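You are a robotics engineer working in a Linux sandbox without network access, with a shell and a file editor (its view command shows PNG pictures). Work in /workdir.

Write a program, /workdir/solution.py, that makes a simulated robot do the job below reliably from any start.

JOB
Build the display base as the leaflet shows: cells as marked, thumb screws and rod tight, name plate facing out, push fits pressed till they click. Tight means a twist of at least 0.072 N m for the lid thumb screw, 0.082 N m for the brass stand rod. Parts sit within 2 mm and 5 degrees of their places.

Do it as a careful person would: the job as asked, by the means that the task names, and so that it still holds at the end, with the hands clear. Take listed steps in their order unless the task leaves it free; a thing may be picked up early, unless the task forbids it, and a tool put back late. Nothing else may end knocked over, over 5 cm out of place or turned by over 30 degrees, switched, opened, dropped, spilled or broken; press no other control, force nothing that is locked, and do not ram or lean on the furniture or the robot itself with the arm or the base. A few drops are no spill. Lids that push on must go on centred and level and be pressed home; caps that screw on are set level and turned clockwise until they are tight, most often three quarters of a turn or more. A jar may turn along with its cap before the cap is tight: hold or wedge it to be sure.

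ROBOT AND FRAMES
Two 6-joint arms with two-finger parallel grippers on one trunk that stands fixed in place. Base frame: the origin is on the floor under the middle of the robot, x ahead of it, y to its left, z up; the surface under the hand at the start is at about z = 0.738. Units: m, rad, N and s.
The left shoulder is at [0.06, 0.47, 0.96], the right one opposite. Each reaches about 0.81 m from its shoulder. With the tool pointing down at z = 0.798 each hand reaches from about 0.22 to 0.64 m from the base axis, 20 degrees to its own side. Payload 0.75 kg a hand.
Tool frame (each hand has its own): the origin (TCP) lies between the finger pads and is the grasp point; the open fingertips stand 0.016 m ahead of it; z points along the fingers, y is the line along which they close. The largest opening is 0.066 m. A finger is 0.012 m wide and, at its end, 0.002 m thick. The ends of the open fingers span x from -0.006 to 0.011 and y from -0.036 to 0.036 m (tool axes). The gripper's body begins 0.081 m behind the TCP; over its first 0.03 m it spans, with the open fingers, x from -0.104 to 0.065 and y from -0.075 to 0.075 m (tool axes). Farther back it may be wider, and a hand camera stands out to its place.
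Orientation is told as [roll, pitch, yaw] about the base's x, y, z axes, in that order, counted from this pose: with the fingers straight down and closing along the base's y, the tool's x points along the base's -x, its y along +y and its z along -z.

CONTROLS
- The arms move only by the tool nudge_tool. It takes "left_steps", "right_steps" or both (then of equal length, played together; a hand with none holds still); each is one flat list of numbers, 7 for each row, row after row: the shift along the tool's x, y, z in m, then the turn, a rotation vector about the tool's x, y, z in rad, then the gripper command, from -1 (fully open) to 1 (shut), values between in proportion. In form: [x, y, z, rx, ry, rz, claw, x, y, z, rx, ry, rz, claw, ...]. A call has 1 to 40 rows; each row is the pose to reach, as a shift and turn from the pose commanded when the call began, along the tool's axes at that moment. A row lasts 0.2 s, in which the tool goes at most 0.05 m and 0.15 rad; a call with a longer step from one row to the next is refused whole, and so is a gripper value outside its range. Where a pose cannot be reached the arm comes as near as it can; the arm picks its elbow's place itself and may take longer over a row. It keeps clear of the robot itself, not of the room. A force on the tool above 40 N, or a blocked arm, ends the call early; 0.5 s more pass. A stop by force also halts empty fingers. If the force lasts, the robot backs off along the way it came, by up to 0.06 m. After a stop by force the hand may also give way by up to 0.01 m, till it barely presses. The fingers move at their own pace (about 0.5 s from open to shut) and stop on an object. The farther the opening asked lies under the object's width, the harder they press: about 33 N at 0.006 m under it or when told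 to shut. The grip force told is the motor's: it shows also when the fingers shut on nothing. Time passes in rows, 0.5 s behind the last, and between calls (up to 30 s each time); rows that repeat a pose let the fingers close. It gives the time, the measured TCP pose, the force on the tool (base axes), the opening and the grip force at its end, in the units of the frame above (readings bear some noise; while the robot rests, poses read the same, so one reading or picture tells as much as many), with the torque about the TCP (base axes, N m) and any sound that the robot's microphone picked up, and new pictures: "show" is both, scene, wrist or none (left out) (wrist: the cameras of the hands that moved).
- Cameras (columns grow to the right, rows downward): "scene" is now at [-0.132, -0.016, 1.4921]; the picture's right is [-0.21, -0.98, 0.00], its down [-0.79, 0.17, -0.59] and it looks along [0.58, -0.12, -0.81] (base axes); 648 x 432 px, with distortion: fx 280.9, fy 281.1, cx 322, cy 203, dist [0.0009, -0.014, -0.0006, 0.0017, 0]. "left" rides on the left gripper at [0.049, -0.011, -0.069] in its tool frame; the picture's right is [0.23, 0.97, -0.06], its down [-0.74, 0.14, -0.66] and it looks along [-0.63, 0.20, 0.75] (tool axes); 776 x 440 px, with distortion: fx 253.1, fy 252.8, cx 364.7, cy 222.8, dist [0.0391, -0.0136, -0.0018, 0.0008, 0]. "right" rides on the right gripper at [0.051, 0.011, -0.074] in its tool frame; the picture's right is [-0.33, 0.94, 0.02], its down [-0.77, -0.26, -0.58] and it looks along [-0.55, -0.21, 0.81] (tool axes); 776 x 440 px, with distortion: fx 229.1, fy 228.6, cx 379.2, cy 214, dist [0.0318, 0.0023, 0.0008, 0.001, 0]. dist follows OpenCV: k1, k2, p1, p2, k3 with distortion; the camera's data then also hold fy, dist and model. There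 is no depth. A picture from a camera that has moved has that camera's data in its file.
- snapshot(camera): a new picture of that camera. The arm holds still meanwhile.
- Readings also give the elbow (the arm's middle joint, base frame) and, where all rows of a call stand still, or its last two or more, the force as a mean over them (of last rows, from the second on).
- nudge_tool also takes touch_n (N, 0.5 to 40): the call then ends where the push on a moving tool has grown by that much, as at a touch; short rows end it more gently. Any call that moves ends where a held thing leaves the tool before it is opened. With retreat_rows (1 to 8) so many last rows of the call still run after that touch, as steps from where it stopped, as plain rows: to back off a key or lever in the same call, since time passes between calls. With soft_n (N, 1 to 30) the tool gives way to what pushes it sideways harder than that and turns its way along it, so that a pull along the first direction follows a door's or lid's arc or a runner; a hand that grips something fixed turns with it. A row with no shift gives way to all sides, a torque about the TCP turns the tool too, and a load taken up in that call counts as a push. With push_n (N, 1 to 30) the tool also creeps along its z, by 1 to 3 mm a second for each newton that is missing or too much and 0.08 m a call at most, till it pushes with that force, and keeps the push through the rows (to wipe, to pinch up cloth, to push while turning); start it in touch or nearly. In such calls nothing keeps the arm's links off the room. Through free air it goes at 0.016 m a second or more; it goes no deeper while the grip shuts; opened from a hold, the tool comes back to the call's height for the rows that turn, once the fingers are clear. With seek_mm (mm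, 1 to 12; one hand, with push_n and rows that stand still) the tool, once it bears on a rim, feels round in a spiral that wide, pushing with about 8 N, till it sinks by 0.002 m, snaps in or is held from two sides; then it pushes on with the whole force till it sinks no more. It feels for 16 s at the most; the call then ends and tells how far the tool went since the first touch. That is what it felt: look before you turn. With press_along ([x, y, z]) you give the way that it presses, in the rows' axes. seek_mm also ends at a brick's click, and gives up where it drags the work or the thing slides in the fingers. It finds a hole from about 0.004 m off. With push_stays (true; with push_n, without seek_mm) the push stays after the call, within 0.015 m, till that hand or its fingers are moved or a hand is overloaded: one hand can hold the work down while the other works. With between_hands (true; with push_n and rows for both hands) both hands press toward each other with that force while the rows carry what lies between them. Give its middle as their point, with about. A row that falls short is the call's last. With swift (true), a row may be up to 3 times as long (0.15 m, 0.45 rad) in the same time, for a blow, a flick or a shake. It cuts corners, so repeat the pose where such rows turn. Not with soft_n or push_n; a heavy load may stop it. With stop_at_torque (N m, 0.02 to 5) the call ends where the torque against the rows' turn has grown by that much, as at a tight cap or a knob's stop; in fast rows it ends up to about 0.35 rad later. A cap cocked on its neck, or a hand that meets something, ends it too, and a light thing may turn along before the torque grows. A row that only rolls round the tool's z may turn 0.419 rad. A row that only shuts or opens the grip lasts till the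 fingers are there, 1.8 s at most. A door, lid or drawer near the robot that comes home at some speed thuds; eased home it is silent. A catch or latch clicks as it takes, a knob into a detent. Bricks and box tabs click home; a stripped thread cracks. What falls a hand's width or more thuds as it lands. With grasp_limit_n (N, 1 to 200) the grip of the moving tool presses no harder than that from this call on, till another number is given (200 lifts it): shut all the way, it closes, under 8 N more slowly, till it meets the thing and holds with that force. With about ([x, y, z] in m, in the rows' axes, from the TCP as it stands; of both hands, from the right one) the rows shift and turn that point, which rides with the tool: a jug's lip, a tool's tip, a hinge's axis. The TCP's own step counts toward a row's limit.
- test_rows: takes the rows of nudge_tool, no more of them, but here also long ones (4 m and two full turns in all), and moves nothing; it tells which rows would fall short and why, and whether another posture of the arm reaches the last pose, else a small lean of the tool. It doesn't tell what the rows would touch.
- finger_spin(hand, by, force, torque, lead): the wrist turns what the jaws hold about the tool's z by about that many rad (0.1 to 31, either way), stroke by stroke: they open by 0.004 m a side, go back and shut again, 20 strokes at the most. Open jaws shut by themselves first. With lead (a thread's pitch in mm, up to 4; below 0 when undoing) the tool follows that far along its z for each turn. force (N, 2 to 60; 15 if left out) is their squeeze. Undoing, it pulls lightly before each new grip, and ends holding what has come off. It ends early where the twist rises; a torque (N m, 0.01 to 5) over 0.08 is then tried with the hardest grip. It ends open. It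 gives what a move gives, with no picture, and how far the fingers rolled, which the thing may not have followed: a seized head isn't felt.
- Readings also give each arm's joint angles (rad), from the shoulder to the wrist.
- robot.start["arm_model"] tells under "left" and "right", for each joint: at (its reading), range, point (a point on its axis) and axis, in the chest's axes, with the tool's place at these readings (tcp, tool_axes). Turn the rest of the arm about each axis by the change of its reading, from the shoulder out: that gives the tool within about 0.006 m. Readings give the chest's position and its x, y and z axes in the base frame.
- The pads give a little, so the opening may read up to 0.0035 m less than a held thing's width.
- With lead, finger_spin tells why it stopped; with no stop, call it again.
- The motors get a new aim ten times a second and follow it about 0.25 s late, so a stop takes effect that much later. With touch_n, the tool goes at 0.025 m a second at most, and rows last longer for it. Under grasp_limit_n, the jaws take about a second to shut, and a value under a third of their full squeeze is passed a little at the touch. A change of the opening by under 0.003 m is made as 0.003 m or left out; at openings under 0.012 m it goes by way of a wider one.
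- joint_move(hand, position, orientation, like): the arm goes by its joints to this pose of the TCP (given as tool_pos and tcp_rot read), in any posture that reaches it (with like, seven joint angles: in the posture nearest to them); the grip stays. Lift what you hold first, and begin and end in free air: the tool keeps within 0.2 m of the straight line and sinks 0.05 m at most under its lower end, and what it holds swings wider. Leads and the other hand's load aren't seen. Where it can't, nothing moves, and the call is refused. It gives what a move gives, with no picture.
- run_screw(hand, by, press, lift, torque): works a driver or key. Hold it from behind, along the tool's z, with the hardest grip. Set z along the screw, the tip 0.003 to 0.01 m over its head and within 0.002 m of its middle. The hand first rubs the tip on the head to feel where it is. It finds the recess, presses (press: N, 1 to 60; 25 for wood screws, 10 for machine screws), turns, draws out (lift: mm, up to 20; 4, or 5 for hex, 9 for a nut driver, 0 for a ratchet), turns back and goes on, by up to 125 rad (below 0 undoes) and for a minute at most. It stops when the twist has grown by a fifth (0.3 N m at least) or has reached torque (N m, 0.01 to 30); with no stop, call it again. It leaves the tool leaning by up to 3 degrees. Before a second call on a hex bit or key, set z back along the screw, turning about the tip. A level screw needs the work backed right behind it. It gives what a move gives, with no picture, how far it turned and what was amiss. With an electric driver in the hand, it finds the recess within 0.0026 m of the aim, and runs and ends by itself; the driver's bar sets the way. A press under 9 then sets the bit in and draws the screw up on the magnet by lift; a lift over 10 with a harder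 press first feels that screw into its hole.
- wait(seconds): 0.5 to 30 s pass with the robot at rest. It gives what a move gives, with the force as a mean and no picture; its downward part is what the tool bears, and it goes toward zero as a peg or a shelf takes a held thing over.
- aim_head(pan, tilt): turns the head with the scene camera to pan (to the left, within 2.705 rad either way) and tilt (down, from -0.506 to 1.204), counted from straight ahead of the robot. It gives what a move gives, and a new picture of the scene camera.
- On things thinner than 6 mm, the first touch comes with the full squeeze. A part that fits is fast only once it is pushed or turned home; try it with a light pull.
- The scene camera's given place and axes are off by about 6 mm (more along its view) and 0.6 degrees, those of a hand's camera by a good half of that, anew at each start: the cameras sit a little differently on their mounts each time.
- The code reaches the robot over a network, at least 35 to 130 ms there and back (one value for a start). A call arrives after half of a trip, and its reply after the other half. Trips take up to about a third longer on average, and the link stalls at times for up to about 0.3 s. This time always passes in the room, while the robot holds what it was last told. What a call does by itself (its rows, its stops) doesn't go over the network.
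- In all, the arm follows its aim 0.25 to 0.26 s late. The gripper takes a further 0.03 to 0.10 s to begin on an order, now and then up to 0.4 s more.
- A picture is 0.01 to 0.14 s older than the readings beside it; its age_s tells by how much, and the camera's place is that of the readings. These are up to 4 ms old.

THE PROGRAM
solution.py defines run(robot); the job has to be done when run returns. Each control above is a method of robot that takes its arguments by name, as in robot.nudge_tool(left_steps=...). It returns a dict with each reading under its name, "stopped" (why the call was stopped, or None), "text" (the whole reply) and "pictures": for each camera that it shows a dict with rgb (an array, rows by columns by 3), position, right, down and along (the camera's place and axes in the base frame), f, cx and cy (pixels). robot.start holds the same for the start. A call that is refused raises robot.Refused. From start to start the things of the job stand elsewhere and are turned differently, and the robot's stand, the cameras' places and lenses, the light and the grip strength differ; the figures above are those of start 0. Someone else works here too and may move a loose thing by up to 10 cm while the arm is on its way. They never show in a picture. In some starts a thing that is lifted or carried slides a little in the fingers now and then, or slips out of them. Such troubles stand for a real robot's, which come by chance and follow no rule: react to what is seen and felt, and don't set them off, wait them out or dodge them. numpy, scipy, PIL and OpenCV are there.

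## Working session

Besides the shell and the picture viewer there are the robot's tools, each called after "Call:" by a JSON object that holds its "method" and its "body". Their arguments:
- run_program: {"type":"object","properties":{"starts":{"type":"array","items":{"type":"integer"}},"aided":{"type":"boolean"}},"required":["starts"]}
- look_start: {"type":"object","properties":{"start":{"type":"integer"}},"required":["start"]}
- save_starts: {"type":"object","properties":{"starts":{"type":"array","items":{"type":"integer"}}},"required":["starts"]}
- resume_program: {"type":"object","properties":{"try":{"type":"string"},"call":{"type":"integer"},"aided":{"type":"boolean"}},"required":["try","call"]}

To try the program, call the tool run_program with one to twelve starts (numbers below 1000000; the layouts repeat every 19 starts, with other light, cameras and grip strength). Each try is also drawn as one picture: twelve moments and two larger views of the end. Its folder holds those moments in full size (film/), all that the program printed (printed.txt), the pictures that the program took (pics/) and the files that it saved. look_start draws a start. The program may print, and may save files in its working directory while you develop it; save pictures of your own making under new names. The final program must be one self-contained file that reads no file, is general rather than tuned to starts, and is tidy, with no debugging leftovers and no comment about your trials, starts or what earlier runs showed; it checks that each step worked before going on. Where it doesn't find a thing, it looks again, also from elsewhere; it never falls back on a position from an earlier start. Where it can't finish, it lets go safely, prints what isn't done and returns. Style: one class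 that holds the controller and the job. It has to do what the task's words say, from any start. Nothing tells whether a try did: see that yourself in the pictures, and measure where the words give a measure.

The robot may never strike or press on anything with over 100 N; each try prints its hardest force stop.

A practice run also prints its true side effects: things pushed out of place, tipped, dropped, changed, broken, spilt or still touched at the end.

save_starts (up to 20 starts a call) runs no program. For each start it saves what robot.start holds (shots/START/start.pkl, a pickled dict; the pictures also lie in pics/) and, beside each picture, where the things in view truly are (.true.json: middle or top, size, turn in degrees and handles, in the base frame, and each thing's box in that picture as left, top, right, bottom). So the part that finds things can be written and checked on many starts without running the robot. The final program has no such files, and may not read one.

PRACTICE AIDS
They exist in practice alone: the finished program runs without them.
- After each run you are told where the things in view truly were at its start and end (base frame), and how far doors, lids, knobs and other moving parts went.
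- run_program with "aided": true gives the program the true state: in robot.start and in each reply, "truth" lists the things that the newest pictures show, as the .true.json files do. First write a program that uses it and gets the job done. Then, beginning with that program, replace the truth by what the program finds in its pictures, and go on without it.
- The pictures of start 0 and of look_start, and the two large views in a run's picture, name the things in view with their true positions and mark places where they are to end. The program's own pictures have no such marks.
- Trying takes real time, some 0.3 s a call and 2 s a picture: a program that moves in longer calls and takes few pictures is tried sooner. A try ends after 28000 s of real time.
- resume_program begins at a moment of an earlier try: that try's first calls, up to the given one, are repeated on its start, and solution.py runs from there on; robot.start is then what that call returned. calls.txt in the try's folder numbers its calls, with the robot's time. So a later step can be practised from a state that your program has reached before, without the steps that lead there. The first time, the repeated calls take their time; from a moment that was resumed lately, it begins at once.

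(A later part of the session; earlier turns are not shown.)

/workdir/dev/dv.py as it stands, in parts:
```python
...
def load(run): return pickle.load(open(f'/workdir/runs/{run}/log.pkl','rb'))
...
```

```bash
cd /workdir && cat dev/core.py dev/data0.py dev/explore.py dev/dv.py mont.py; cat solution.py
```

```text
import glob,sys
for _f in sorted(glob.glob('/workdir/src/*.py')):
    if _f.split('/')[-1][0]<'m': exec(compile(open(_f).read(),_f,'exec'))
np.set_printoptions(precision=2,suppress=True,linewidth=170)
from dv import *
def tool(r,h): return pose(rz(r[h+'_tcp_rot'][2])@ry(r[h+'_tcp_rot'][1])@rx(r[h+'_tcp_rot'][0])@POINTING_DOWN,r[h+'_tool_pos'])
def overlay(view,things,others=(),sc=2,crop=None,spacing=3,col=(0,255,0),gamma=1):
    x0,y0,x1,y1=crop or (0,0,view.rgb.shape[1],view.rgb.shape[0])
    x0=max(x0,0);y0=max(y0,0)
    im=cv2.resize((255*(view.rgb[y0:y1,x0:x1,::-1]/255)**gamma).astype(np.uint8),None,fx=sc,fy=sc,interpolation=cv2.INTER_CUBIC)
    if things:
        e=visible_edges(view,things,others,spacing)
        for p in e.pixel:
            u,v=((p-(x0,y0)+.5)*sc-.5).round().astype(int)
            if 0<=u<im.shape[1] and 0<=v<im.shape[0]:
                if sc>=4: cv2.circle(im,(int(u),int(v)),1,col,-1)
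                else: im[v,u]=col
    return im
def ortho(view,T,s,xs,ys,z,res=5,step=10,gamma=1):
    X,Y=np.meshgrid(np.arange(xs[0]*res,xs[1]*res)/res,np.arange(ys[1]*res,ys[0]*res,-1)/res)
    uv=project(view,apply(T,np.stack([X,Y,X*0+z],-1)*s*MM))
    im=cv2.remap(view.rgb,uv.astype(np.float32),None,cv2.INTER_CUBIC)
    im=np.ascontiguousarray((255*(im.clip(0,255)/255)**gamma).astype(np.uint8)[...,::-1])
    for x in range(-(-xs[0]//step)*step,xs[1],step):
        u=int((x-xs[0])*res);cv2.putText(im,str(x),(u-10,10),0,.35,(0,255,255),1)
        for y in range(-(-ys[0]//step)*step,ys[1],step):
            v=int((ys[1]-y)*res);cv2.circle(im,(u,v),1,(255,255,0),-1)
            if x<xs[0]+step: cv2.putText(im,str(y),(0,v+3),0,.35,(0,255,255),1)
    return im
FING=[solid(finger_shapes(k),1) for k in (-1,1)]
def fingers(T,w): return [(m,T@pose(p=(0,k*w/2,0))) for m,k in zip(FING,(-1,1))]
def fmask(view,T,w):
    g=np.stack(np.meshgrid(np.arange(0,view.rgb.shape[1],4),np.arange(0,view.rgb.shape[0],4)),-1)
    d=cast(fingers(T,w),view.pose[:3,3],rays_through(view,g.reshape(-1,2)))[0].reshape(g.shape[:2])
    m=cv2.dilate((d<1).astype(np.uint8),np.ones((3,3)))
    return cv2.resize(m,view.rgb.shape[1::-1],interpolation=cv2.INTER_NEAREST)==0
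def stack(views,T,s,xs,ys,z,res=4,maxd=.25,minel=.55):
    X,Y=np.meshgrid(np.arange(xs[0]*res,xs[1]*res)/res,np.arange(ys[1]*res,ys[0]*res,-1)/res)
    P=apply(T,np.stack([X,Y,X*0+z],-1)*s*MM);L=[]
    for v in views:
        d=v.pose[:3,3]-P.mean((0,1))
        if norm(d)>maxd or unit(d)@T[:3,2]<minel: continue
        uv=project(v,P);im=cv2.remap(v.rgb,uv.astype(np.float32),None,cv2.INTER_CUBIC)
        im[~at_pixels(v.valid,uv)]=np.nan;L.append(im)
    import warnings;warnings.simplefilter('ignore')
    return np.nan_to_num(np.nanmean(L,0))
def grid(im,xs,ys,res,step,label=''):
    im=np.ascontiguousarray(im.clip(0,255).astype(np.uint8)[...,::-1])
    for x in range(-(-xs[0]//step)*step,xs[1],step):
        u=int((x-xs[0])*res);cv2.putText(im,str(x),(u-10,10),0,.35,(0,255,255),1)
        for y in range(-(-ys[0]//step)*step,ys[1],step):
            v=int((ys[1]-y)*res);cv2.circle(im,(u,v),1,(255,255,0),-1)
            if x<xs[0]+step: cv2.putText(im,str(y),(0,v+3),0,.35,(0,255,255),1)
    cv2.putText(im,label,(25,im.shape[0]-8),0,.5,(255,0,255),2)
    return im
def focus(views,T,s,c,h,zs,size=300,step=5,**kw):
    xs=(c[0]-h,c[0]+h);ys=(c[1]-h,c[1]+h)
    zs=np.arange(zs[0],zs[1]+.1,.5)
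    sc=[(np.array(np.gradient(stack(views,T,s,xs,ys,z,2,**kw),axis=(0,1)))**2).sum(axis=(0,3)).__pow__(1.5).mean() for z in zs]
    z=zs[np.argmax(sc)];res=size/(2*h)
    return grid(stack(views,T,s,xs,ys,z,res,**kw),xs,ys,res,step,f'z={z}')
import sys,time,os; sys.path.insert(0,'/workdir/dev')
from core import *
s=.977
KIT=pose(rz(-86*DEG),(.488,-.09,.7467))
def mountfit(pics,h):
    Ms=[]
    for p in pics[:12]:
        v=make_view(p['pic']);M=inv(tool(p['r'],h))@v.pose;v.pose=M
        r=fit(v,fingers(np.eye(4),p['r'][h+'_width']),[],M[:3,3],spread(3,.3),3)
        Ms.append(step_between(M,inv(r.move)@M))
    return np.median(Ms,0)
def getviews(run,h,extra=(),refit=False,verbose=False,KIT=KIT,s=s):
    P=[p for p in load(run)['pics'] if p['cam']==h];fn=f'/workdir/tmp/V_{run}.pkl'
    V=pickle.load(open(fn,'rb')) if os.path.exists(fn) else None
    dm=mountfit(P,h)
    if verbose: print('mount',dm*[1e3,1e3,1e3,57,57,57])
    th=[(solid(box_shapes(),s),KIT),(solid(mat_shapes(),s),KIT)]+list(extra)
    views=[];off=[np.zeros(6)]
    for i,p in enumerate(P):
        v=make_view(p['pic']);T0=tool(p['r'],h);M=stepped(inv(T0)@v.pose,dm);w=p['r'][h+'_width']
        T=V[i] if V else stepped(T0,np.median(off,0));v.pose=T@M
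        if refit or not V:
            for k in range(1 if V else 2):
                r=fit(v,th,fingers(T,w),T[:3,3],spread(5,2.5) if i<3 and not k else spread(3,1),3,search=not V);T=inv(r.move)@T;v.pose=T@M
            off.append(step_between(T0,T));v.share=r.share
            if verbose: print(i,p['tag'],round(r.share,2),r.count,off[-1]*[1e3,1e3,1e3,57,57,57])
        v.T=T;v.T0=T0;v.w=w;v.tag=p['tag'];v.r=p['r'];v.cmd=p['cmd'][h];v.valid&=fmask(v,T,w);v.log=v.log.astype(np.float16);views.append(v)
    pickle.dump([v.T for v in views],open(fn,'wb'))
    return views
def ba(views,shapes,T,others,s,name='',reach=4,move=True,show=True,prior=1.0):
    """shape + pose refinement; prints suggested bounds"""
    import copy
    shapes=sorted(copy.deepcopy(shapes),key=lambda q:q.drum is not None)
    def getp(q): return np.array([*q.drum,0.]) if q.drum else np.c_[q.corners.min(0),q.corners.max(0)].ravel()
    P0=np.array([getp(q) for q in shapes]);P=P0.copy();n=len(shapes)
    flat=np.array([np.ptp(q.corners[:,2])<.2 for q in shapes])
    def rows(shapes,T,blur):
        m=solid(shapes,s);A=[];b=[];W=[];J=[]
        for v in views:
            try: e=visible_edges(v,[(m,T)],others,3)
            except Exception as ex: continue
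            if len(e.pixel)<3: continue
            o,st=edge_candidates(v,e,reach);bl=st*np.exp(-.5*(o/blur)**2);bl/=(bl.sum(1)+.2)[:,None];bl*=np.where(e.alone,1,.2)[:,None]
            fl=np.einsum('nk,nkp->np',e.normal,pixel_flow(v,e.point,T[:3,3]));g=fl[:,:3]@T[:3,:3]*s*MM
            X=apply(inv(T),e.point)/s/MM;a=np.zeros((len(X),n,6))
            for i,(x,k) in enumerate(zip(X,e.shape)):
                p=getp(shapes[k])
                if shapes[k].drum:
                    a[i,k,:2]=g[i,:2];a[i,k,2]=g[i,:2]@unit(x[:2]-p[:2])
                    for j in(3,4): a[i,k,j]=g[i,2]*(abs(x[2]-p[j])<1e-4)
                else:
                    for j in range(6): a[i,k,j]=g[i,j//2]*(abs(x[j//2]-p[j])<1e-4)
            A.append(a.reshape(len(X),-1));J.append(fl);W.append(bl.sum(1));b.append((bl*o).sum(1))
        return map(np.concatenate,(A,J,W,b))
    if move:
        for blur in (3,3,2,2,1.5,1,1):
            A,J,W,b=rows(shapes,T,blur);k=[0,1,5] if move=='flat' else list(range(6))
            d=np.zeros(6);d[k]=np.linalg.solve((J[:,k].T*W)@J[:,k]+np.eye(len(k))*100,J[:,k].T@b);T=stepped(T,d)
    if not show: return T
    cur=shapes
    for blur in (2.5,2,1.5,1.2,1,1):
        A,J,W,b=rows(cur,T,blur);H=(A.T*W)@A+np.eye(6*n)/prior**2
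        Pc=np.array([getp(q) for q in cur])
        P=Pc+np.linalg.solve(H,A.T@b-(Pc-P0).ravel()/prior**2).reshape(n,6);cur=[]
        for q,p,f in zip(shapes,P,flat):
            top=p[4] if q.drum else p[5]
            if f:
                c=(p[:2] if q.drum else (p[:2].mean(),p[2:4].mean()))
                tops=[(pp[4] if qq.drum else pp[5]) for qq,pp,ff in zip(shapes,P,flat) if not ff and (qq.corners.min(0)[:2]<c).all() and (qq.corners.max(0)[:2]>c).all()]
                top=min(tops,key=lambda t:abs(t-top))
            cur.append(drum(q.stuff,*p[:3],paint(top) if f else p[3:5],q.sharp) if q.drum else block(q.stuff,p[:2],p[2:4],paint(top) if f else p[4:6],q.sharp))
    sd=np.sqrt(np.diag(np.linalg.inv(H))).reshape(n,6)
    print(name)
    for q,p,d in zip(shapes,P,sd):
        if q.sharp: print('  ','drum ' if q.drum else 'block',q.stuff,' '.join(f'{a:.2f}' if e<.15 else f'{a:.1f}?' if e<.5 else '-' for a,e in list(zip(p,d))[:5 if q.drum else 6]))
    return T
def crops(views,p,rad,n=6,size=260,things=None,others=(),key=None):
    c=[]
    for i,v in enumerate(views):
        u=project(v,p);d=apply(inv(v.pose),p)
        if d[2]>0 and at_pixels(v.valid,u) and 20<u[1]<420: c.append((norm(d)*(1 if key is None else key(unit(v.pose[:3,3]-p))),i))
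    out=[]
    for _,i in sorted(c)[:n]:
        v=views[i];z=unit(p-v.pose[:3,3]);x=unit(np.cross(z,UP));R=np.c_[x,np.cross(z,x),z]
        f=size/2*norm(p-v.pose[:3,3])/rad;w=Record(f=np.array([f,f]),centre=np.array([size/2,size/2]),pose=pose(R,v.pose[:3,3]))
        g=np.stack(np.meshgrid(np.arange(size),np.arange(size)),-1)
        im=cv2.remap(v.rgb,project(v,rays_through(w,g)+v.pose[:3,3]).astype(np.float32),None,cv2.INTER_CUBIC).clip(0,255).astype(np.uint8)[...,::-1].copy()
        if things:
            for q in project(w,visible_edges(v,things,others,2).point): cv2.circle(im,tuple(int(round(a)) for a in q),1,(0,255,0),-1)
        cv2.putText(im,str(i),(3,14),0,.5,(0,255,255),1);out.append(im)
    return out+[np.zeros((size,size,3),np.uint8)]*(n-len(out))
from kin import *
import pickle,time
class X:
    def __init__(s,robot):
        s.robot=robot;s.r=robot.start;s.log=[];s.pics=[]
        s.cmd={h:tool(s.r,h) for h in SH};s.g={h:-1. for h in SH}
        s.mount={h:inv(tool(s.r,h))@camT(s.r['pictures'][h]) for h in SH if h in s.r['pictures']}
    def jm(s,h,T):
        s.r=s.robot.joint_move(hand=h,position=T[:3,3].tolist(),orientation=rpy(T[:3,:3]).tolist());s.cmd[h]=T.copy()
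        s.log.append((h,[T],{k:v for k,v in s.r.items() if k!='pictures'}))
    def rows(s,h,Ts,g=None,**kw):
        if g is not None: s.g[h]=g
        st=[]
        for T in Ts:
            D=inv(s.cmd[h])@T;st+=[*map(float,D[:3,3]),*map(float,rlog(D[:3,:3])),float(s.g[h])]
        s.r=s.robot.nudge_tool(**{h+'_steps':st},**kw);s.cmd[h]=Ts[-1].copy()
        s.log.append((h,Ts,{k:v for k,v in s.r.items() if k!='pictures'}))
        return s.r
    def go(s,h,T,g=None,**kw):
        a=ik(h,s.cmd[h]);b=ik(h,T)
        if b is None: print('unreach',T[:3,3]);return
        for n in range(1,80):
            Ts=[fk(h,a+(b-a)*k/n) for k in range(n+1)]
            if all(np.linalg.norm(A[:3,3]-B[:3,3])<.045 and np.linalg.norm(rlog(A[:3,:3].T@B[:3,:3]))<.14 for A,B in zip(Ts,Ts[1:])): break
        Ts=Ts[1:]+[Ts[-1]]*2
        for i in range(0,len(Ts),40): s.rows(h,Ts[i:i+40],g,**kw)
        return s.r
    def snap(s,c,tag=''):
        r=s.robot.snapshot(camera=c)
        s.pics.append(dict(cam=c,pic=r['pictures'][c],r={k:v for k,v in s.r.items() if k!='pictures'},truth=r.get('truth'),tag=tag,cmd=dict(s.cmd)))
    def view(s,h,p,yaw,tilt,az,d,zmin,px=(0,-.25)):
        R=rexp(tilt*np.array([np.sin(az),-np.cos(az),0]))@rz(yaw)@R0
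        v=np.array([px[0],px[1],1]);v=v/np.linalg.norm(v)*d
        q=s.mount[h][:3,:3]@v+s.mount[h][:3,3]
        T=pose(R,np.array(p)-R@q)
        j=ik(h,T)
        low=min((T@[x,y,z,1])[2] for x,y,z in [(0,.036,.016),(0,-.036,.016)]+[(x,y,-.07) for x in(-.104,.07) for y in(-.075,.075)])
        if j is None or j[2]<.55 or abs(j[5])>2.9 or j[4]>2.1 or abs(j[3])>2 or low<zmin: return None
        return T
    def save(s): pickle.dump(dict(log=s.log,pics=s.pics,start=s.robot.start),open('log.pkl','wb'))
import sys; sys.path.insert(0,'/workdir/dev'); sys.path.insert(0,'/workdir')
import cv2,numpy as np,pickle
from mont import mont
def zoom(rgb,x0,y0,x1,y1,sc,step=10,gamma=1.0):
    im=np.ascontiguousarray(rgb[y0:y1,x0:x1,::-1])
    if gamma!=1: im=(255*(im/255.)**gamma).astype(np.uint8)
    im=cv2.resize(im,None,fx=sc,fy=sc,interpolation=cv2.INTER_CUBIC)
    for x in range(-(-x0//step)*step,x1,step):
        u=int((x-x0+.5)*sc)
        cv2.putText(im,str(x),(u-12,10),0,.33,(0,255,255),1)
        for y in range(-(-y0//step)*step,y1,step):
            v=int((y-y0+.5)*sc); cv2.circle(im,(u,v),1,(255,255,0),-1)
            if x<x0+step: cv2.putText(im,str(y),(0,v+3),0,.33,(0,255,255),1)
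    return im
def load(run): return pickle.load(open(f'/workdir/runs/{run}/log.pkl','rb'))
def K_(c): return np.array([[c['f'],0,c['cx']],[0,c['fy'],c['cy']],[0,0,1]])
def ray(c,uv):
    n=cv2.undistortPoints(np.array(uv,float).reshape(-1,1,2),K_(c),np.array(c['dist'],float)).reshape(-1,2)
    d=np.c_[n,np.ones(len(n))];return d/np.linalg.norm(d,axis=1)[:,None]
def tri(O,Dr):
    A=sum(np.eye(3)-np.outer(d,d) for d in Dr);b=sum((np.eye(3)-np.outer(d,d))@o for o,d in zip(O,Dr))
    p=np.linalg.solve(A,b);return p,[round(float(np.linalg.norm(np.cross(p-o,d))*1000),2) for o,d in zip(O,Dr)]
import sys,cv2,numpy as np
def mont(files,out,cols=2,sc=1.0,rot=True,crop=None):
    ims=[]
    for f in files:
        im=cv2.imread(f) if isinstance(f,str) else f
        if crop: im=im[crop[1]:crop[3],crop[0]:crop[2]]
        if rot: im=im[::-1,::-1]
        im=cv2.resize(np.ascontiguousarray(im),None,fx=sc,fy=sc,interpolation=cv2.INTER_CUBIC if sc>1 else cv2.INTER_AREA)
        if isinstance(f,str): cv2.putText(im,f.split('/')[-1][:-4],(3,14),0,0.5,(0,255,255),1)
        ims.append(im)
    h=max(i.shape[0] for i in ims);w=max(i.shape[1] for i in ims)
    rows=(len(ims)+cols-1)//cols
    M=np.zeros((rows*h,cols*w,3),np.uint8)
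    for k,i in enumerate(ims): M[k//cols*h:k//cols*h+i.shape[0],k%cols*w:k%cols*w+i.shape[1]]=i
    cv2.imwrite(out,M)
if __name__=='__main__':
    import argparse
    a=argparse.ArgumentParser();a.add_argument('f',nargs='+');a.add_argument('-o',default='/workdir/tmp/a.png');a.add_argument('-c',type=int,default=2);a.add_argument('-s',type=float,default=1);a.add_argument('-n',action='store_true');a.add_argument('-k',default=None)
    a=a.parse_args();mont(a.f,a.o,a.c,a.s,not a.n,[int(v) for v in a.k.split(',')] if a.k else None)
import sys; sys.path.insert(0,'/workdir/dev')
from explore import *
def run(robot):
    x=X(robot);rng=np.random.default_rng(0);t0=time.time()
    P=lambda p,r=(0,0,0):pose(Rof(r),p)
    tr={}
    for t in robot.start['truth'] if isinstance(robot.start['truth'],list) else robot.start['truth']['things']: tr[t['name']]=np.array(t['centre'])
    x.jm('left',P([.3,.3,1.]));x.jm('right',P([.3,-.6,1.]))
    rod=tr['brass stand rod']
    def tour(h,p,n,d,zmin,tag,sp=(0,0),yr=(-3.1,1.9)):
        Ts=[]
        for k in range(20000):
            T=x.view(h,np.array(p)+[*(rng.uniform(-1,1,2)*sp),0],rng.uniform(*yr),rng.uniform(0,.6),rng.uniform(-3.2,3.2),rng.uniform(*d),zmin,(0,-.15))
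            if T is not None and (T[2,3]>.93 or np.linalg.norm((T@[0,0,-.08,1])[:2]-rod[:2])>.15 and T[0,3]<rod[0]): Ts.append(T)
            if len(Ts)==n: break
        Ts.sort(key=lambda T:ik(h,T)[5])
        for T in Ts:
            x.go(h,T);x.snap(h,tag)
            if x.r['stopped']: print(tag,x.r['stopped'])
    tour('left',[.45,.12,.76],8,(.25,.35),.94,'wide',(.04,.1))
    x.go('left',P([.34,.2,.95]))
    tour('left',tr['dimmer board'],12,(.11,.15),.805,'board',(.01,.01))
    tour('left',tr['flasher module'],8,(.10,.14),.80,'flasher')
    tour('left',[.42,.07,.75],6,(.12,.15),.80,'cell')
    x.go('left',P([.36,.1,.95]))
    for p in ([.47,.249,.90],[.48,.235,.88]):
        x.go('left',P(p,(0,-.5,0)));x.snap('left','rod')
    x.go('left',P([.42,.2,.93],(0,-.5,0)))
    x.go('left',P([.46,.17,.90],(0,-.4,.7)));x.snap('left','rod')
    x.go('left',P([.5,.17,.90],(0,-.4,1)))
    x.go('left',P([.55,.19,.81],(0,-.3,.9)));x.snap('left','mount')
    x.go('left',P([.56,.2,.795],(0,-.4,1.)));x.snap('left','mount')
    x.go('left',P([.5,.17,.90],(0,-.4,1)))
    x.go('left',P([.4,.15,1.0],(0,-.7,-1.57)))
    for yaw in (0,1.57,-1.57):
        x.go('right',P([.4,-.05,.94],(0,0,yaw)));x.snap('left','other')
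    x.save()
```

```bash
cd /workdir && cat src/a_geom.py src/b_solid.py; cat dev/kin.py
```

```text
"""Builds the display base with two soft arms, guided by their hand cameras.

Every thing has a small solid model. Fitting its edges to a picture tells where the
hand truly is, where a loose part lies and how a held part sits in the fingers.
"""
import itertools
import math
from types import SimpleNamespace as Record

import cv2
import numpy as np
from scipy import ndimage
from scipy.spatial import ConvexHull
from scipy.spatial.transform import Rotation

MM = 0.001
DEG = math.pi / 180
UP = np.array([0.0, 0.0, 1.0])


# ---------------------------------------------------------------- poses

def rx(a):
    c, s = math.cos(a), math.sin(a)
    return np.array([[1, 0, 0], [0, c, -s], [0, s, c]])


def ry(a):
    c, s = math.cos(a), math.sin(a)
    return np.array([[c, 0, s], [0, 1, 0], [-s, 0, c]])


def rz(a):
    c, s = math.cos(a), math.sin(a)
    return np.array([[c, -s, 0], [s, c, 0], [0, 0, 1]])


def turn(vector):
    return cv2.Rodrigues(np.array(vector, float))[0]


def turn_vector(R):
    return Rotation.from_matrix(R[:3, :3]).as_rotvec()


def norm(v):
    return np.linalg.norm(v, axis=-1)


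def unit(v):
    return v / (norm(v)[..., None] + 1e-12)


def turn_onto(a, b):
    """The shortest turn that takes the unit vector a onto b."""
    axis = np.cross(a, b)
    return turn(unit(axis) * math.atan2(norm(axis), a @ b))


def wrap(angle):
    return (angle + math.pi) % (2 * math.pi) - math.pi


def pose(R=None, p=(0, 0, 0)):
    T = np.eye(4)
    T[:3, 3] = p
    if R is not None:
        T[:3, :3] = R[:3, :3]
    return T


def inv(T):
    return pose(T[:3, :3].T, -T[:3, :3].T @ T[:3, 3])


def apply(T, points):
    return np.asarray(points) @ T[:3, :3].T + T[:3, 3]


def shifted(T, shift):
    return pose(T, T[:3, 3] + shift)


def stepped(T, step):
    """T shifted, and turned about its own origin, both in the outer frame's axes."""
    return pose(turn(step[3:6]) @ T[:3, :3], T[:3, 3] + step[:3])


def step_between(A, B):
    return np.r_[B[:3, 3] - A[:3, 3], turn_vector(B[:3, :3] @ A[:3, :3].T)]


# ---------------------------------------------------------------- arms

HANDS = ("left", "right")
POINTING_DOWN = np.diag([-1.0, 1.0, -1.0])
SHOULDER = {"left": np.array([0.06, 0.47, 0.96]), "right": np.array([0.06, -0.47, 0.96])}
UPPER_ARM = np.array([0.05955, 0.0, 0.3])
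FOREARM = 0.3
WRIST_TO_TCP = 0.1998
JOINT_LOW = np.array([-3.0, -1.7, 0.3, -3.0, 0.12, -3.03])
JOINT_HIGH = np.array([3.0, 1.2, 3.0, 3.0, 2.17, 3.03])


def arm_frames(hand, q):
    """The tool's pose and the arm's Jacobian at the joint angles q."""
    waist = rz(q[0])
    upper = waist @ ry(q[1])
    fore = upper @ ry(q[2])
    rolled = fore @ rz(q[3])
    R = rolled @ ry(q[4]) @ rz(q[5])
    elbow = SHOULDER[hand] + upper @ UPPER_ARM
    wrist = elbow + FOREARM * fore[:, 2]
    tcp = wrist + WRIST_TO_TCP * R[:, 2]
    axes = np.array([UP, waist[:, 1], waist[:, 1], fore[:, 2], rolled[:, 1], R[:, 2]])
    points = np.array([SHOULDER[hand], SHOULDER[hand], elbow, wrist, wrist, wrist])
    return pose(R, tcp), np.c_[np.cross(axes, tcp - points), axes].T


def forward(hand, q):
    return arm_frames(hand, q)[0]


def joints_for(hand, T):
    """The joint angles (elbow up) for a pose of the tool, or None beyond their range."""
    x, y, z = T[:3, 3] - WRIST_TO_TCP * T[:3, 2] - SHOULDER[hand]
    upper, kink = math.hypot(*UPPER_ARM), math.atan2(UPPER_ARM[0], UPPER_ARM[2])
    cosine = (x * x + y * y + z * z - upper ** 2 - FOREARM ** 2) / (2 * upper * FOREARM)
    if abs(cosine) >= 1:
        return None
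    bend, waist = math.acos(cosine), math.atan2(y, x)
    lean = math.atan2(math.hypot(x, y), z) - math.atan2(FOREARM * math.sin(bend), upper + FOREARM * cosine)
    W = (rz(waist) @ ry(lean + bend)).T @ T[:3, :3]
    q = np.array([waist, lean - kink, bend + kink, math.atan2(W[1, 2], W[0, 2]),
                  math.acos(min(1.0, W[2, 2])), math.atan2(W[2, 1], -W[2, 0])])
    return q if (q > JOINT_LOW).all() and (q < JOINT_HIGH).all() else None


# ---------------------------------------------------------------- solid models

# Rough colours, by which the sides of an edge are told apart; None for what mirrors its surroundings.
COLOURS = {
    "unknown": None, "chrome": None, "steel": None,
    "mat": (215, 185, 135), "pine": (200, 165, 120), "beech": (175, 120, 75), "walnut": (90, 62, 44),
    "table": (85, 108, 85), "black": (35, 33, 32), "finger": (28, 27, 25), "holder": (52, 50, 50),
    "brass": (175, 125, 35), "copper": (190, 100, 45), "blue": (42, 58, 115), "green": (30, 100, 52),
    "red": (165, 40, 40), "white": (225, 215, 195), "grey": (190, 180, 165),
}
STUFF = {name: number for number, name in enumerate(COLOURS)}
TINTS = np.log([colour or (1, 1, 1) for colour in COLOURS.values()])
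CUBE_FACES = ((0, 1, 3, 2), (4, 5, 7, 6), (0, 1, 5, 4), (2, 3, 7, 6), (0, 2, 6, 4), (1, 3, 7, 5))
CUBE_EDGES = [(a, a | bit) for a in range(8) for bit in (1, 2, 4) if not a & bit]


def block(stuff, xs, ys, zs, sharp=True):
    """A cuboid between the given bounds (mm). Only sharp shapes lend their edges to a fit."""
    return Record(stuff=stuff, sharp=sharp, drum=None,
                  corners=np.array(list(itertools.product(sorted(xs), sorted(ys), sorted(zs))), float))


def drum(stuff, x, y, radius, zs, sharp=True):
    """An upright cylinder (mm)."""
    shape = block(stuff, span(x, 2 * radius), span(y, 2 * radius), zs, sharp)
    shape.drum = (x, y, radius, *zs)
    return shape


def span(middle, size):
    return middle - size / 2, middle + size / 2


def paint(z, layer=1):
    """The bounds of a mark on a face at the height z."""
    return z, z + 0.02 * layer


def solid(shapes, scale):
    """Turns shapes into arrays (m) for casting rays and for drawing edges."""
    shapes = sorted(shapes, key=lambda shape: shape.drum is not None)
    corners = np.array([shape.corners for shape in shapes]) * scale * MM
    middles = corners.mean(1)
    blocks = sum(shape.drum is None for shape in shapes)
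    quads = corners[:blocks][:, np.array(CUBE_FACES)]
    normals = unit(np.cross(quads[:, :, 2] - quads[:, :, 0], quads[:, :, 3] - quads[:, :, 1]) * 1e6)
    normals *= np.sign(((quads.mean(2) - middles[:blocks, None]) * normals).sum(-1))[..., None]
    sharp = np.array([shape.sharp for shape in shapes])
    owners = np.flatnonzero(sharp[:blocks])
    lines = corners[owners][:, np.array(CUBE_EDGES)].reshape(-1, 2, 3)
    owners = np.repeat(owners, len(CUBE_EDGES))
    flat = np.ptp(corners[:, :, 2], axis=1) < 0.2 * MM
    drawn = ~flat[owners] | (lines[:, :, 2].min(1) > middles[owners, 2])
    return Record(stuff=np.array([STUFF[shape.stuff] for shape in shapes]), sharp=sharp, flat=flat, blocks=blocks,
                  corners=corners, middles=middles, radii=norm(corners - middles[:, None]).max(1),
                  normals=normals, offsets=(quads.mean(2) * normals).sum(-1), lines=lines[drawn], owners=owners[drawn],
                  drums=np.array([shape.drum for shape in shapes[blocks:]]).reshape(-1, 5) * scale * MM)


def cast_one(model, origin, rays):
    """Where rays from one point enter the shapes of a model: ray, distance, shape and face of each hit."""
    to_middle = model.middles - origin
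    along = rays @ to_middle.T
    ray, shape = np.nonzero(((to_middle ** 2).sum(1) - along ** 2 < model.radii ** 2) & (along > -model.radii))
    enter, leave, face = np.zeros(len(ray)), np.zeros(len(ray)), np.zeros(len(ray), int)
    boxy = shape < model.blocks
    if boxy.any():
        slope = np.einsum("nfk,nk->nf", model.normals[shape[boxy]], rays[ray[boxy]]) + 1e-15
        reach = (model.offsets - model.normals @ origin)[shape[boxy]] / slope
        entering = np.where(slope < 0, reach, -np.inf)
        enter[boxy], face[boxy] = entering.max(1), entering.argmax(1)
        leave[boxy] = np.where(slope > 0, reach, np.inf).min(1)
    if not boxy.all():
        drums, d = model.drums[shape[~boxy] - model.blocks], rays[ray[~boxy]] + 1e-15
        off = origin[:2] - drums[:, :2]
        a, b = (d[:, :2] ** 2).sum(1), (d[:, :2] * off).sum(1)
        square = b * b - a * ((off ** 2).sum(1) - drums[:, 2] ** 2)
        root = np.sign(square) * np.sqrt(abs(square))
        ends = (drums[:, 3:] - origin[2]) / d[:, 2:]
        enter[~boxy] = np.maximum((-b - root) / a, ends.min(1))
        leave[~boxy] = np.minimum((-b + root) / a, ends.max(1))
        face[~boxy] = np.where((-b - root) / a > ends.min(1), 6, 4 + ends.argmin(1))
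    hit = (enter < leave) & (enter > 0)
    return ray[hit], enter[hit], shape[hit], face[hit]


def cast(things, origin, rays):
    """The nearest hit of each ray among (model, pose) pairs: distance, stuff, face and thing."""
    depth = np.full(len(rays), 9.0)
    stuff, face, thing = np.zeros(len(rays), int), np.zeros(len(rays), int), np.full(len(rays), -1)
    for number, (model, T) in enumerate(things):
        ray, far, shape, side = cast_one(model, apply(inv(T), origin), rays @ T[:3, :3])
        order = np.argsort(-far)
        order = order[far[order] < depth[ray[order]]]
        ray = ray[order]
        depth[ray], stuff[ray], face[ray], thing[ray] = far[order], model.stuff[shape[order]], side[order], number
    return depth, stuff, face, thing


def outline(model, eye, pitch):
    """Points on a model's edges as seen from eye, about pitch (rad) apart, with their tangents and shapes."""
    lines, owners = [model.lines], [model.owners]
    points, tangents, shapes = [], [], []
    for shape, (x, y, radius, low, high) in enumerate(model.drums, model.blocks):
        if not model.sharp[shape]:
            continue
        count = int(np.clip(2 * math.pi * radius / (pitch * norm(model.middles[shape] - eye)), 6, 80))
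        angle = np.arange(count) * 2 * math.pi / count
        out = np.c_[np.cos(angle), np.sin(angle), np.zeros(count)]
        for z in (high,) if model.flat[shape] else (low, high):
            points.append(radius * out + (x, y, z))
            tangents.append(out[:, [1, 0, 2]] * (-1, 1, 0))
            shapes.append(np.full(count, shape))
        away = math.hypot(eye[0] - x, eye[1] - y)
        if away > radius and not model.flat[shape]:
            for side in (-1, 1):
                a = math.atan2(eye[1] - y, eye[0] - x) + side * math.acos(radius / away)
                lines.append([[(x + radius * math.cos(a), y + radius * math.sin(a), z) for z in (low, high)]])
                owners.append([shape])
    lines, owners = np.concatenate(lines), np.concatenate(owners)
    ways = lines[:, 1] - lines[:, 0]
    seen = norm(unit(lines[:, 1] - eye) - unit(lines[:, 0] - eye))
    counts = np.minimum(np.round(seen / pitch), 60).astype(int)
    line = np.repeat(np.arange(len(lines)), counts)
    part = (np.arange(len(line)) - (np.cumsum(counts) - counts)[line] + 0.5) / counts[line]
    points.append(lines[line, 0] + part[:, None] * ways[line])
    return np.concatenate(points), np.concatenate(tangents + [unit(ways)[line]]), np.concatenate(shapes + [owners[line]])


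import numpy as np, cv2
from scipy.spatial.transform import Rotation as Rot
np.set_printoptions(precision=4,suppress=True,linewidth=170)
R0=np.diag([-1.,1,-1])
def rx(a): c,s=np.cos(a),np.sin(a); return np.array([[1,0,0],[0,c,-s],[0,s,c]])
def ry(a): c,s=np.cos(a),np.sin(a); return np.array([[c,0,s],[0,1,0],[-s,0,c]])
def rz(a): c,s=np.cos(a),np.sin(a); return np.array([[c,-s,0],[s,c,0],[0,0,1]])
def pose(R=None,p=(0,0,0)):
    T=np.eye(4); T[:3,3]=p
    if R is not None: T[:3,:3]=R
    return T
def inv(T): return pose(T[:3,:3].T,-T[:3,:3].T@T[:3,3])
def rexp(v): return cv2.Rodrigues(np.asarray(v,float))[0]
def rlog(R): return Rot.from_matrix(R).as_rotvec()
def Rof(rpy): return rz(rpy[2])@ry(rpy[1])@rx(rpy[0])@R0
def rpy(R): return Rot.from_matrix(R@R0).as_euler('xyz')
SH={'left':np.array([.06,.47,.96]),'right':np.array([.06,-.47,.96])}
UA=np.hypot(.05955,.3);UB=np.arctan2(.05955,.3);FA=.3;HL=.1998
def fk(h,q):
    R=rz(q[0])@ry(q[1]);p=SH[h]+R@[.05955,0,.3]
    R=R@ry(q[2]);p=p+R@[0,0,FA]
    R=R@rz(q[3])@ry(q[4])@rz(q[5])
    return pose(R,p+R@[0,0,HL])
def ik(h,T):
    w=T[:3,3]-HL*T[:3,2]-SH[h];d=np.linalg.norm(w)
    c=(d*d-UA*UA-FA*FA)/(2*UA*FA)
    if abs(c)>1: return None
    e=np.arccos(c);q0=np.arctan2(w[1],w[0])
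    q1=np.arctan2(np.hypot(w[0],w[1]),w[2])-np.arctan2(FA*np.sin(e),UA+FA*c)-UB
    q2=e+UB
    W=(rz(q0)@ry(q1+q2)).T@T[:3,:3]
    return np.array([q0,q1,q2,np.arctan2(W[1,2],W[0,2]),np.arccos(W[2,2]),np.arctan2(W[2,1],-W[2,0])])
def tool(r,h): return pose(Rof(r[h+'_tcp_rot']),r[h+'_tool_pos'])
def camT(c):
    R=np.c_[c['right'],c['down'],c['along']];u,_,v=np.linalg.svd(R)
    return pose(u@v,c['position'])
```

View /workdir/start0/pics/000_scene.png

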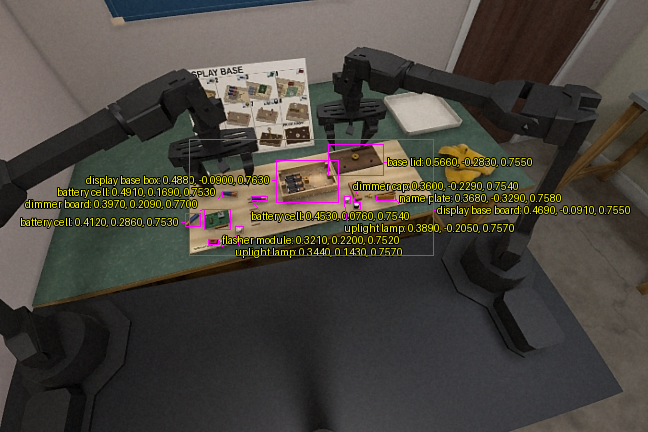

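```bash
cd /workdir && ls shots/0 shots/0/pics; python3 -c "
import json
t=json.load(open('shots/0/pics/000_scene.true.json'))
print(type(t)); 
for x in (t if isinstance(t,list) else t['things']): print(x)
"
```

```text
shots/0:
pics
start.pkl

shots/0/pics:
000_left.json
000_left.png
000_left.true.json
000_right.json
000_right.png
000_right.true.json
000_scene.json
000_scene.png
000_scene.true.json
<class 'dict'>
{'name': 'base lid', 'centre': [0.566, -0.283, 0.755], 'size': [0.175, 0.106, 0.018], 'yaw': 95.0, 'tilt': 0, 'foot_top_z': [0.747, 0.764], 'box': [328, 144, 383, 175]}
{'name': 'name plate', 'centre': [0.368, -0.329, 0.758], 'size': [0.061, 0.003, 0.023], 'yaw': 82.0, 'tilt': 0, 'foot_top_z': [0.747, 0.77], 'box': [376, 195, 395, 200]}
{'name': 'battery cell', 'centre': [0.412, 0.286, 0.753], 'size': [0.049, 0.014, 0.014], 'yaw': 133.0, 'tilt': 11, 'foot_top_z': [0.745, 0.761], 'box': [185, 213, 200, 226]}
{'name': 'battery cell', 'centre': [0.491, 0.169, 0.753], 'size': [0.049, 0.014, 0.014], 'yaw': -112.0, 'tilt': 11, 'foot_top_z': [0.745, 0.761], 'box': [222, 191, 237, 197]}
{'name': 'battery cell', 'centre': [0.453, 0.076, 0.754], 'size': [0.049, 0.014, 0.014], 'yaw': -96.0, 'tilt': 3, 'foot_top_z': [0.746, 0.762], 'box': [251, 196, 267, 200]}
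{'name': 'dimmer board', 'centre': [0.397, 0.209, 0.77], 'size': [0.051, 0.074, 0.031], 'yaw': 6.0, 'tilt': 0, 'foot_top_z': [0.754, 0.786], 'box': [204, 209, 230, 229]}
{'name': 'flasher module', 'centre': [0.321, 0.22, 0.752], 'size': [0.025, 0.014, 0.01], 'yaw': -106.0, 'tilt': 0, 'foot_top_z': [0.747, 0.756], 'box': [208, 239, 218, 244]}
{'name': 'lid thumb screw', 'centre': [0.426, -0.347, 0.754], 'size': [0.016, 0.016, 0.023], 'yaw': 75.0, 'tilt': 90, 'foot_top_z': [0.745, 0.764]}
{'name': 'lid thumb screw', 'centre': [0.388, -0.277, 0.754], 'size': [0.016, 0.016, 0.023], 'yaw': 176.0, 'tilt': 90, 'foot_top_z': [0.745, 0.764]}
{'name': 'dimmer cap', 'centre': [0.36, -0.229, 0.754], 'size': [0.02, 0.02, 0.015], 'yaw': 39.0, 'tilt': 0, 'foot_top_z': [0.747, 0.761], 'box': [353, 202, 360, 209]}
{'name': 'uplight lamp', 'centre': [0.389, -0.205, 0.757], 'size': [0.018, 0.018, 0.02], 'yaw': 86.0, 'tilt': 0, 'foot_top_z': [0.747, 0.767], 'box': [344, 196, 350, 203]}
{'name': 'uplight lamp', 'centre': [0.344, 0.143, 0.757], 'size': [0.018, 0.018, 0.02], 'yaw': -126.0, 'tilt': 0, 'foot_top_z': [0.747, 0.767], 'box': [235, 226, 243, 233]}
{'name': 'brass stand rod', 'centre': [0.516, 0.249, 0.814], 'size': [0.012, 0.012, 0.131], 'yaw': 124.0, 'tilt': 0, 'foot_top_z': [0.749, 0.879]}
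{'name': 'hull mount', 'centre': [0.584, 0.249, 0.76], 'size': [0.031, 0.031, 0.026], 'yaw': -144.0, 'tilt': 0, 'foot_top_z': [0.747, 0.773]}
{'name': 'display base box', 'centre': [0.488, -0.09, 0.763], 'size': [0.186, 0.117, 0.033], 'yaw': -86.0, 'tilt': 0, 'foot_top_z': [0.747, 0.78], 'box': [276, 160, 338, 202]}
{'name': 'display base board', 'centre': [0.469, -0.091, 0.755], 'size': [0.781, 0.293, 0.035], 'yaw': -86.0, 'tilt': 0, 'foot_top_z': [0.738, 0.773], 'box': [189, 139, 433, 255]}
```

```bash
cd /workdir && ls runs/006_start0/pics | grep png | head -50; python3 mont.py $(ls runs/006_start0/pics/*left.png | sed -n '2,7p') -c 2 -s 1.2
```

```text
000_left.png
000_right.png
000_scene.png
005_left.png
007_left.png
009_left.png
012_left.png
014_left.png
016_left.png
019_left.png
021_left.png
025_left.png
028_left.png
030_left.png
032_left.png
034_left.png
037_left.png
039_left.png
041_left.png
043_left.png
046_left.png
048_left.png
050_left.png
054_left.png
056_left.png
060_left.png
063_left.png
065_left.png
071_left.png
074_left.png
077_left.png
```

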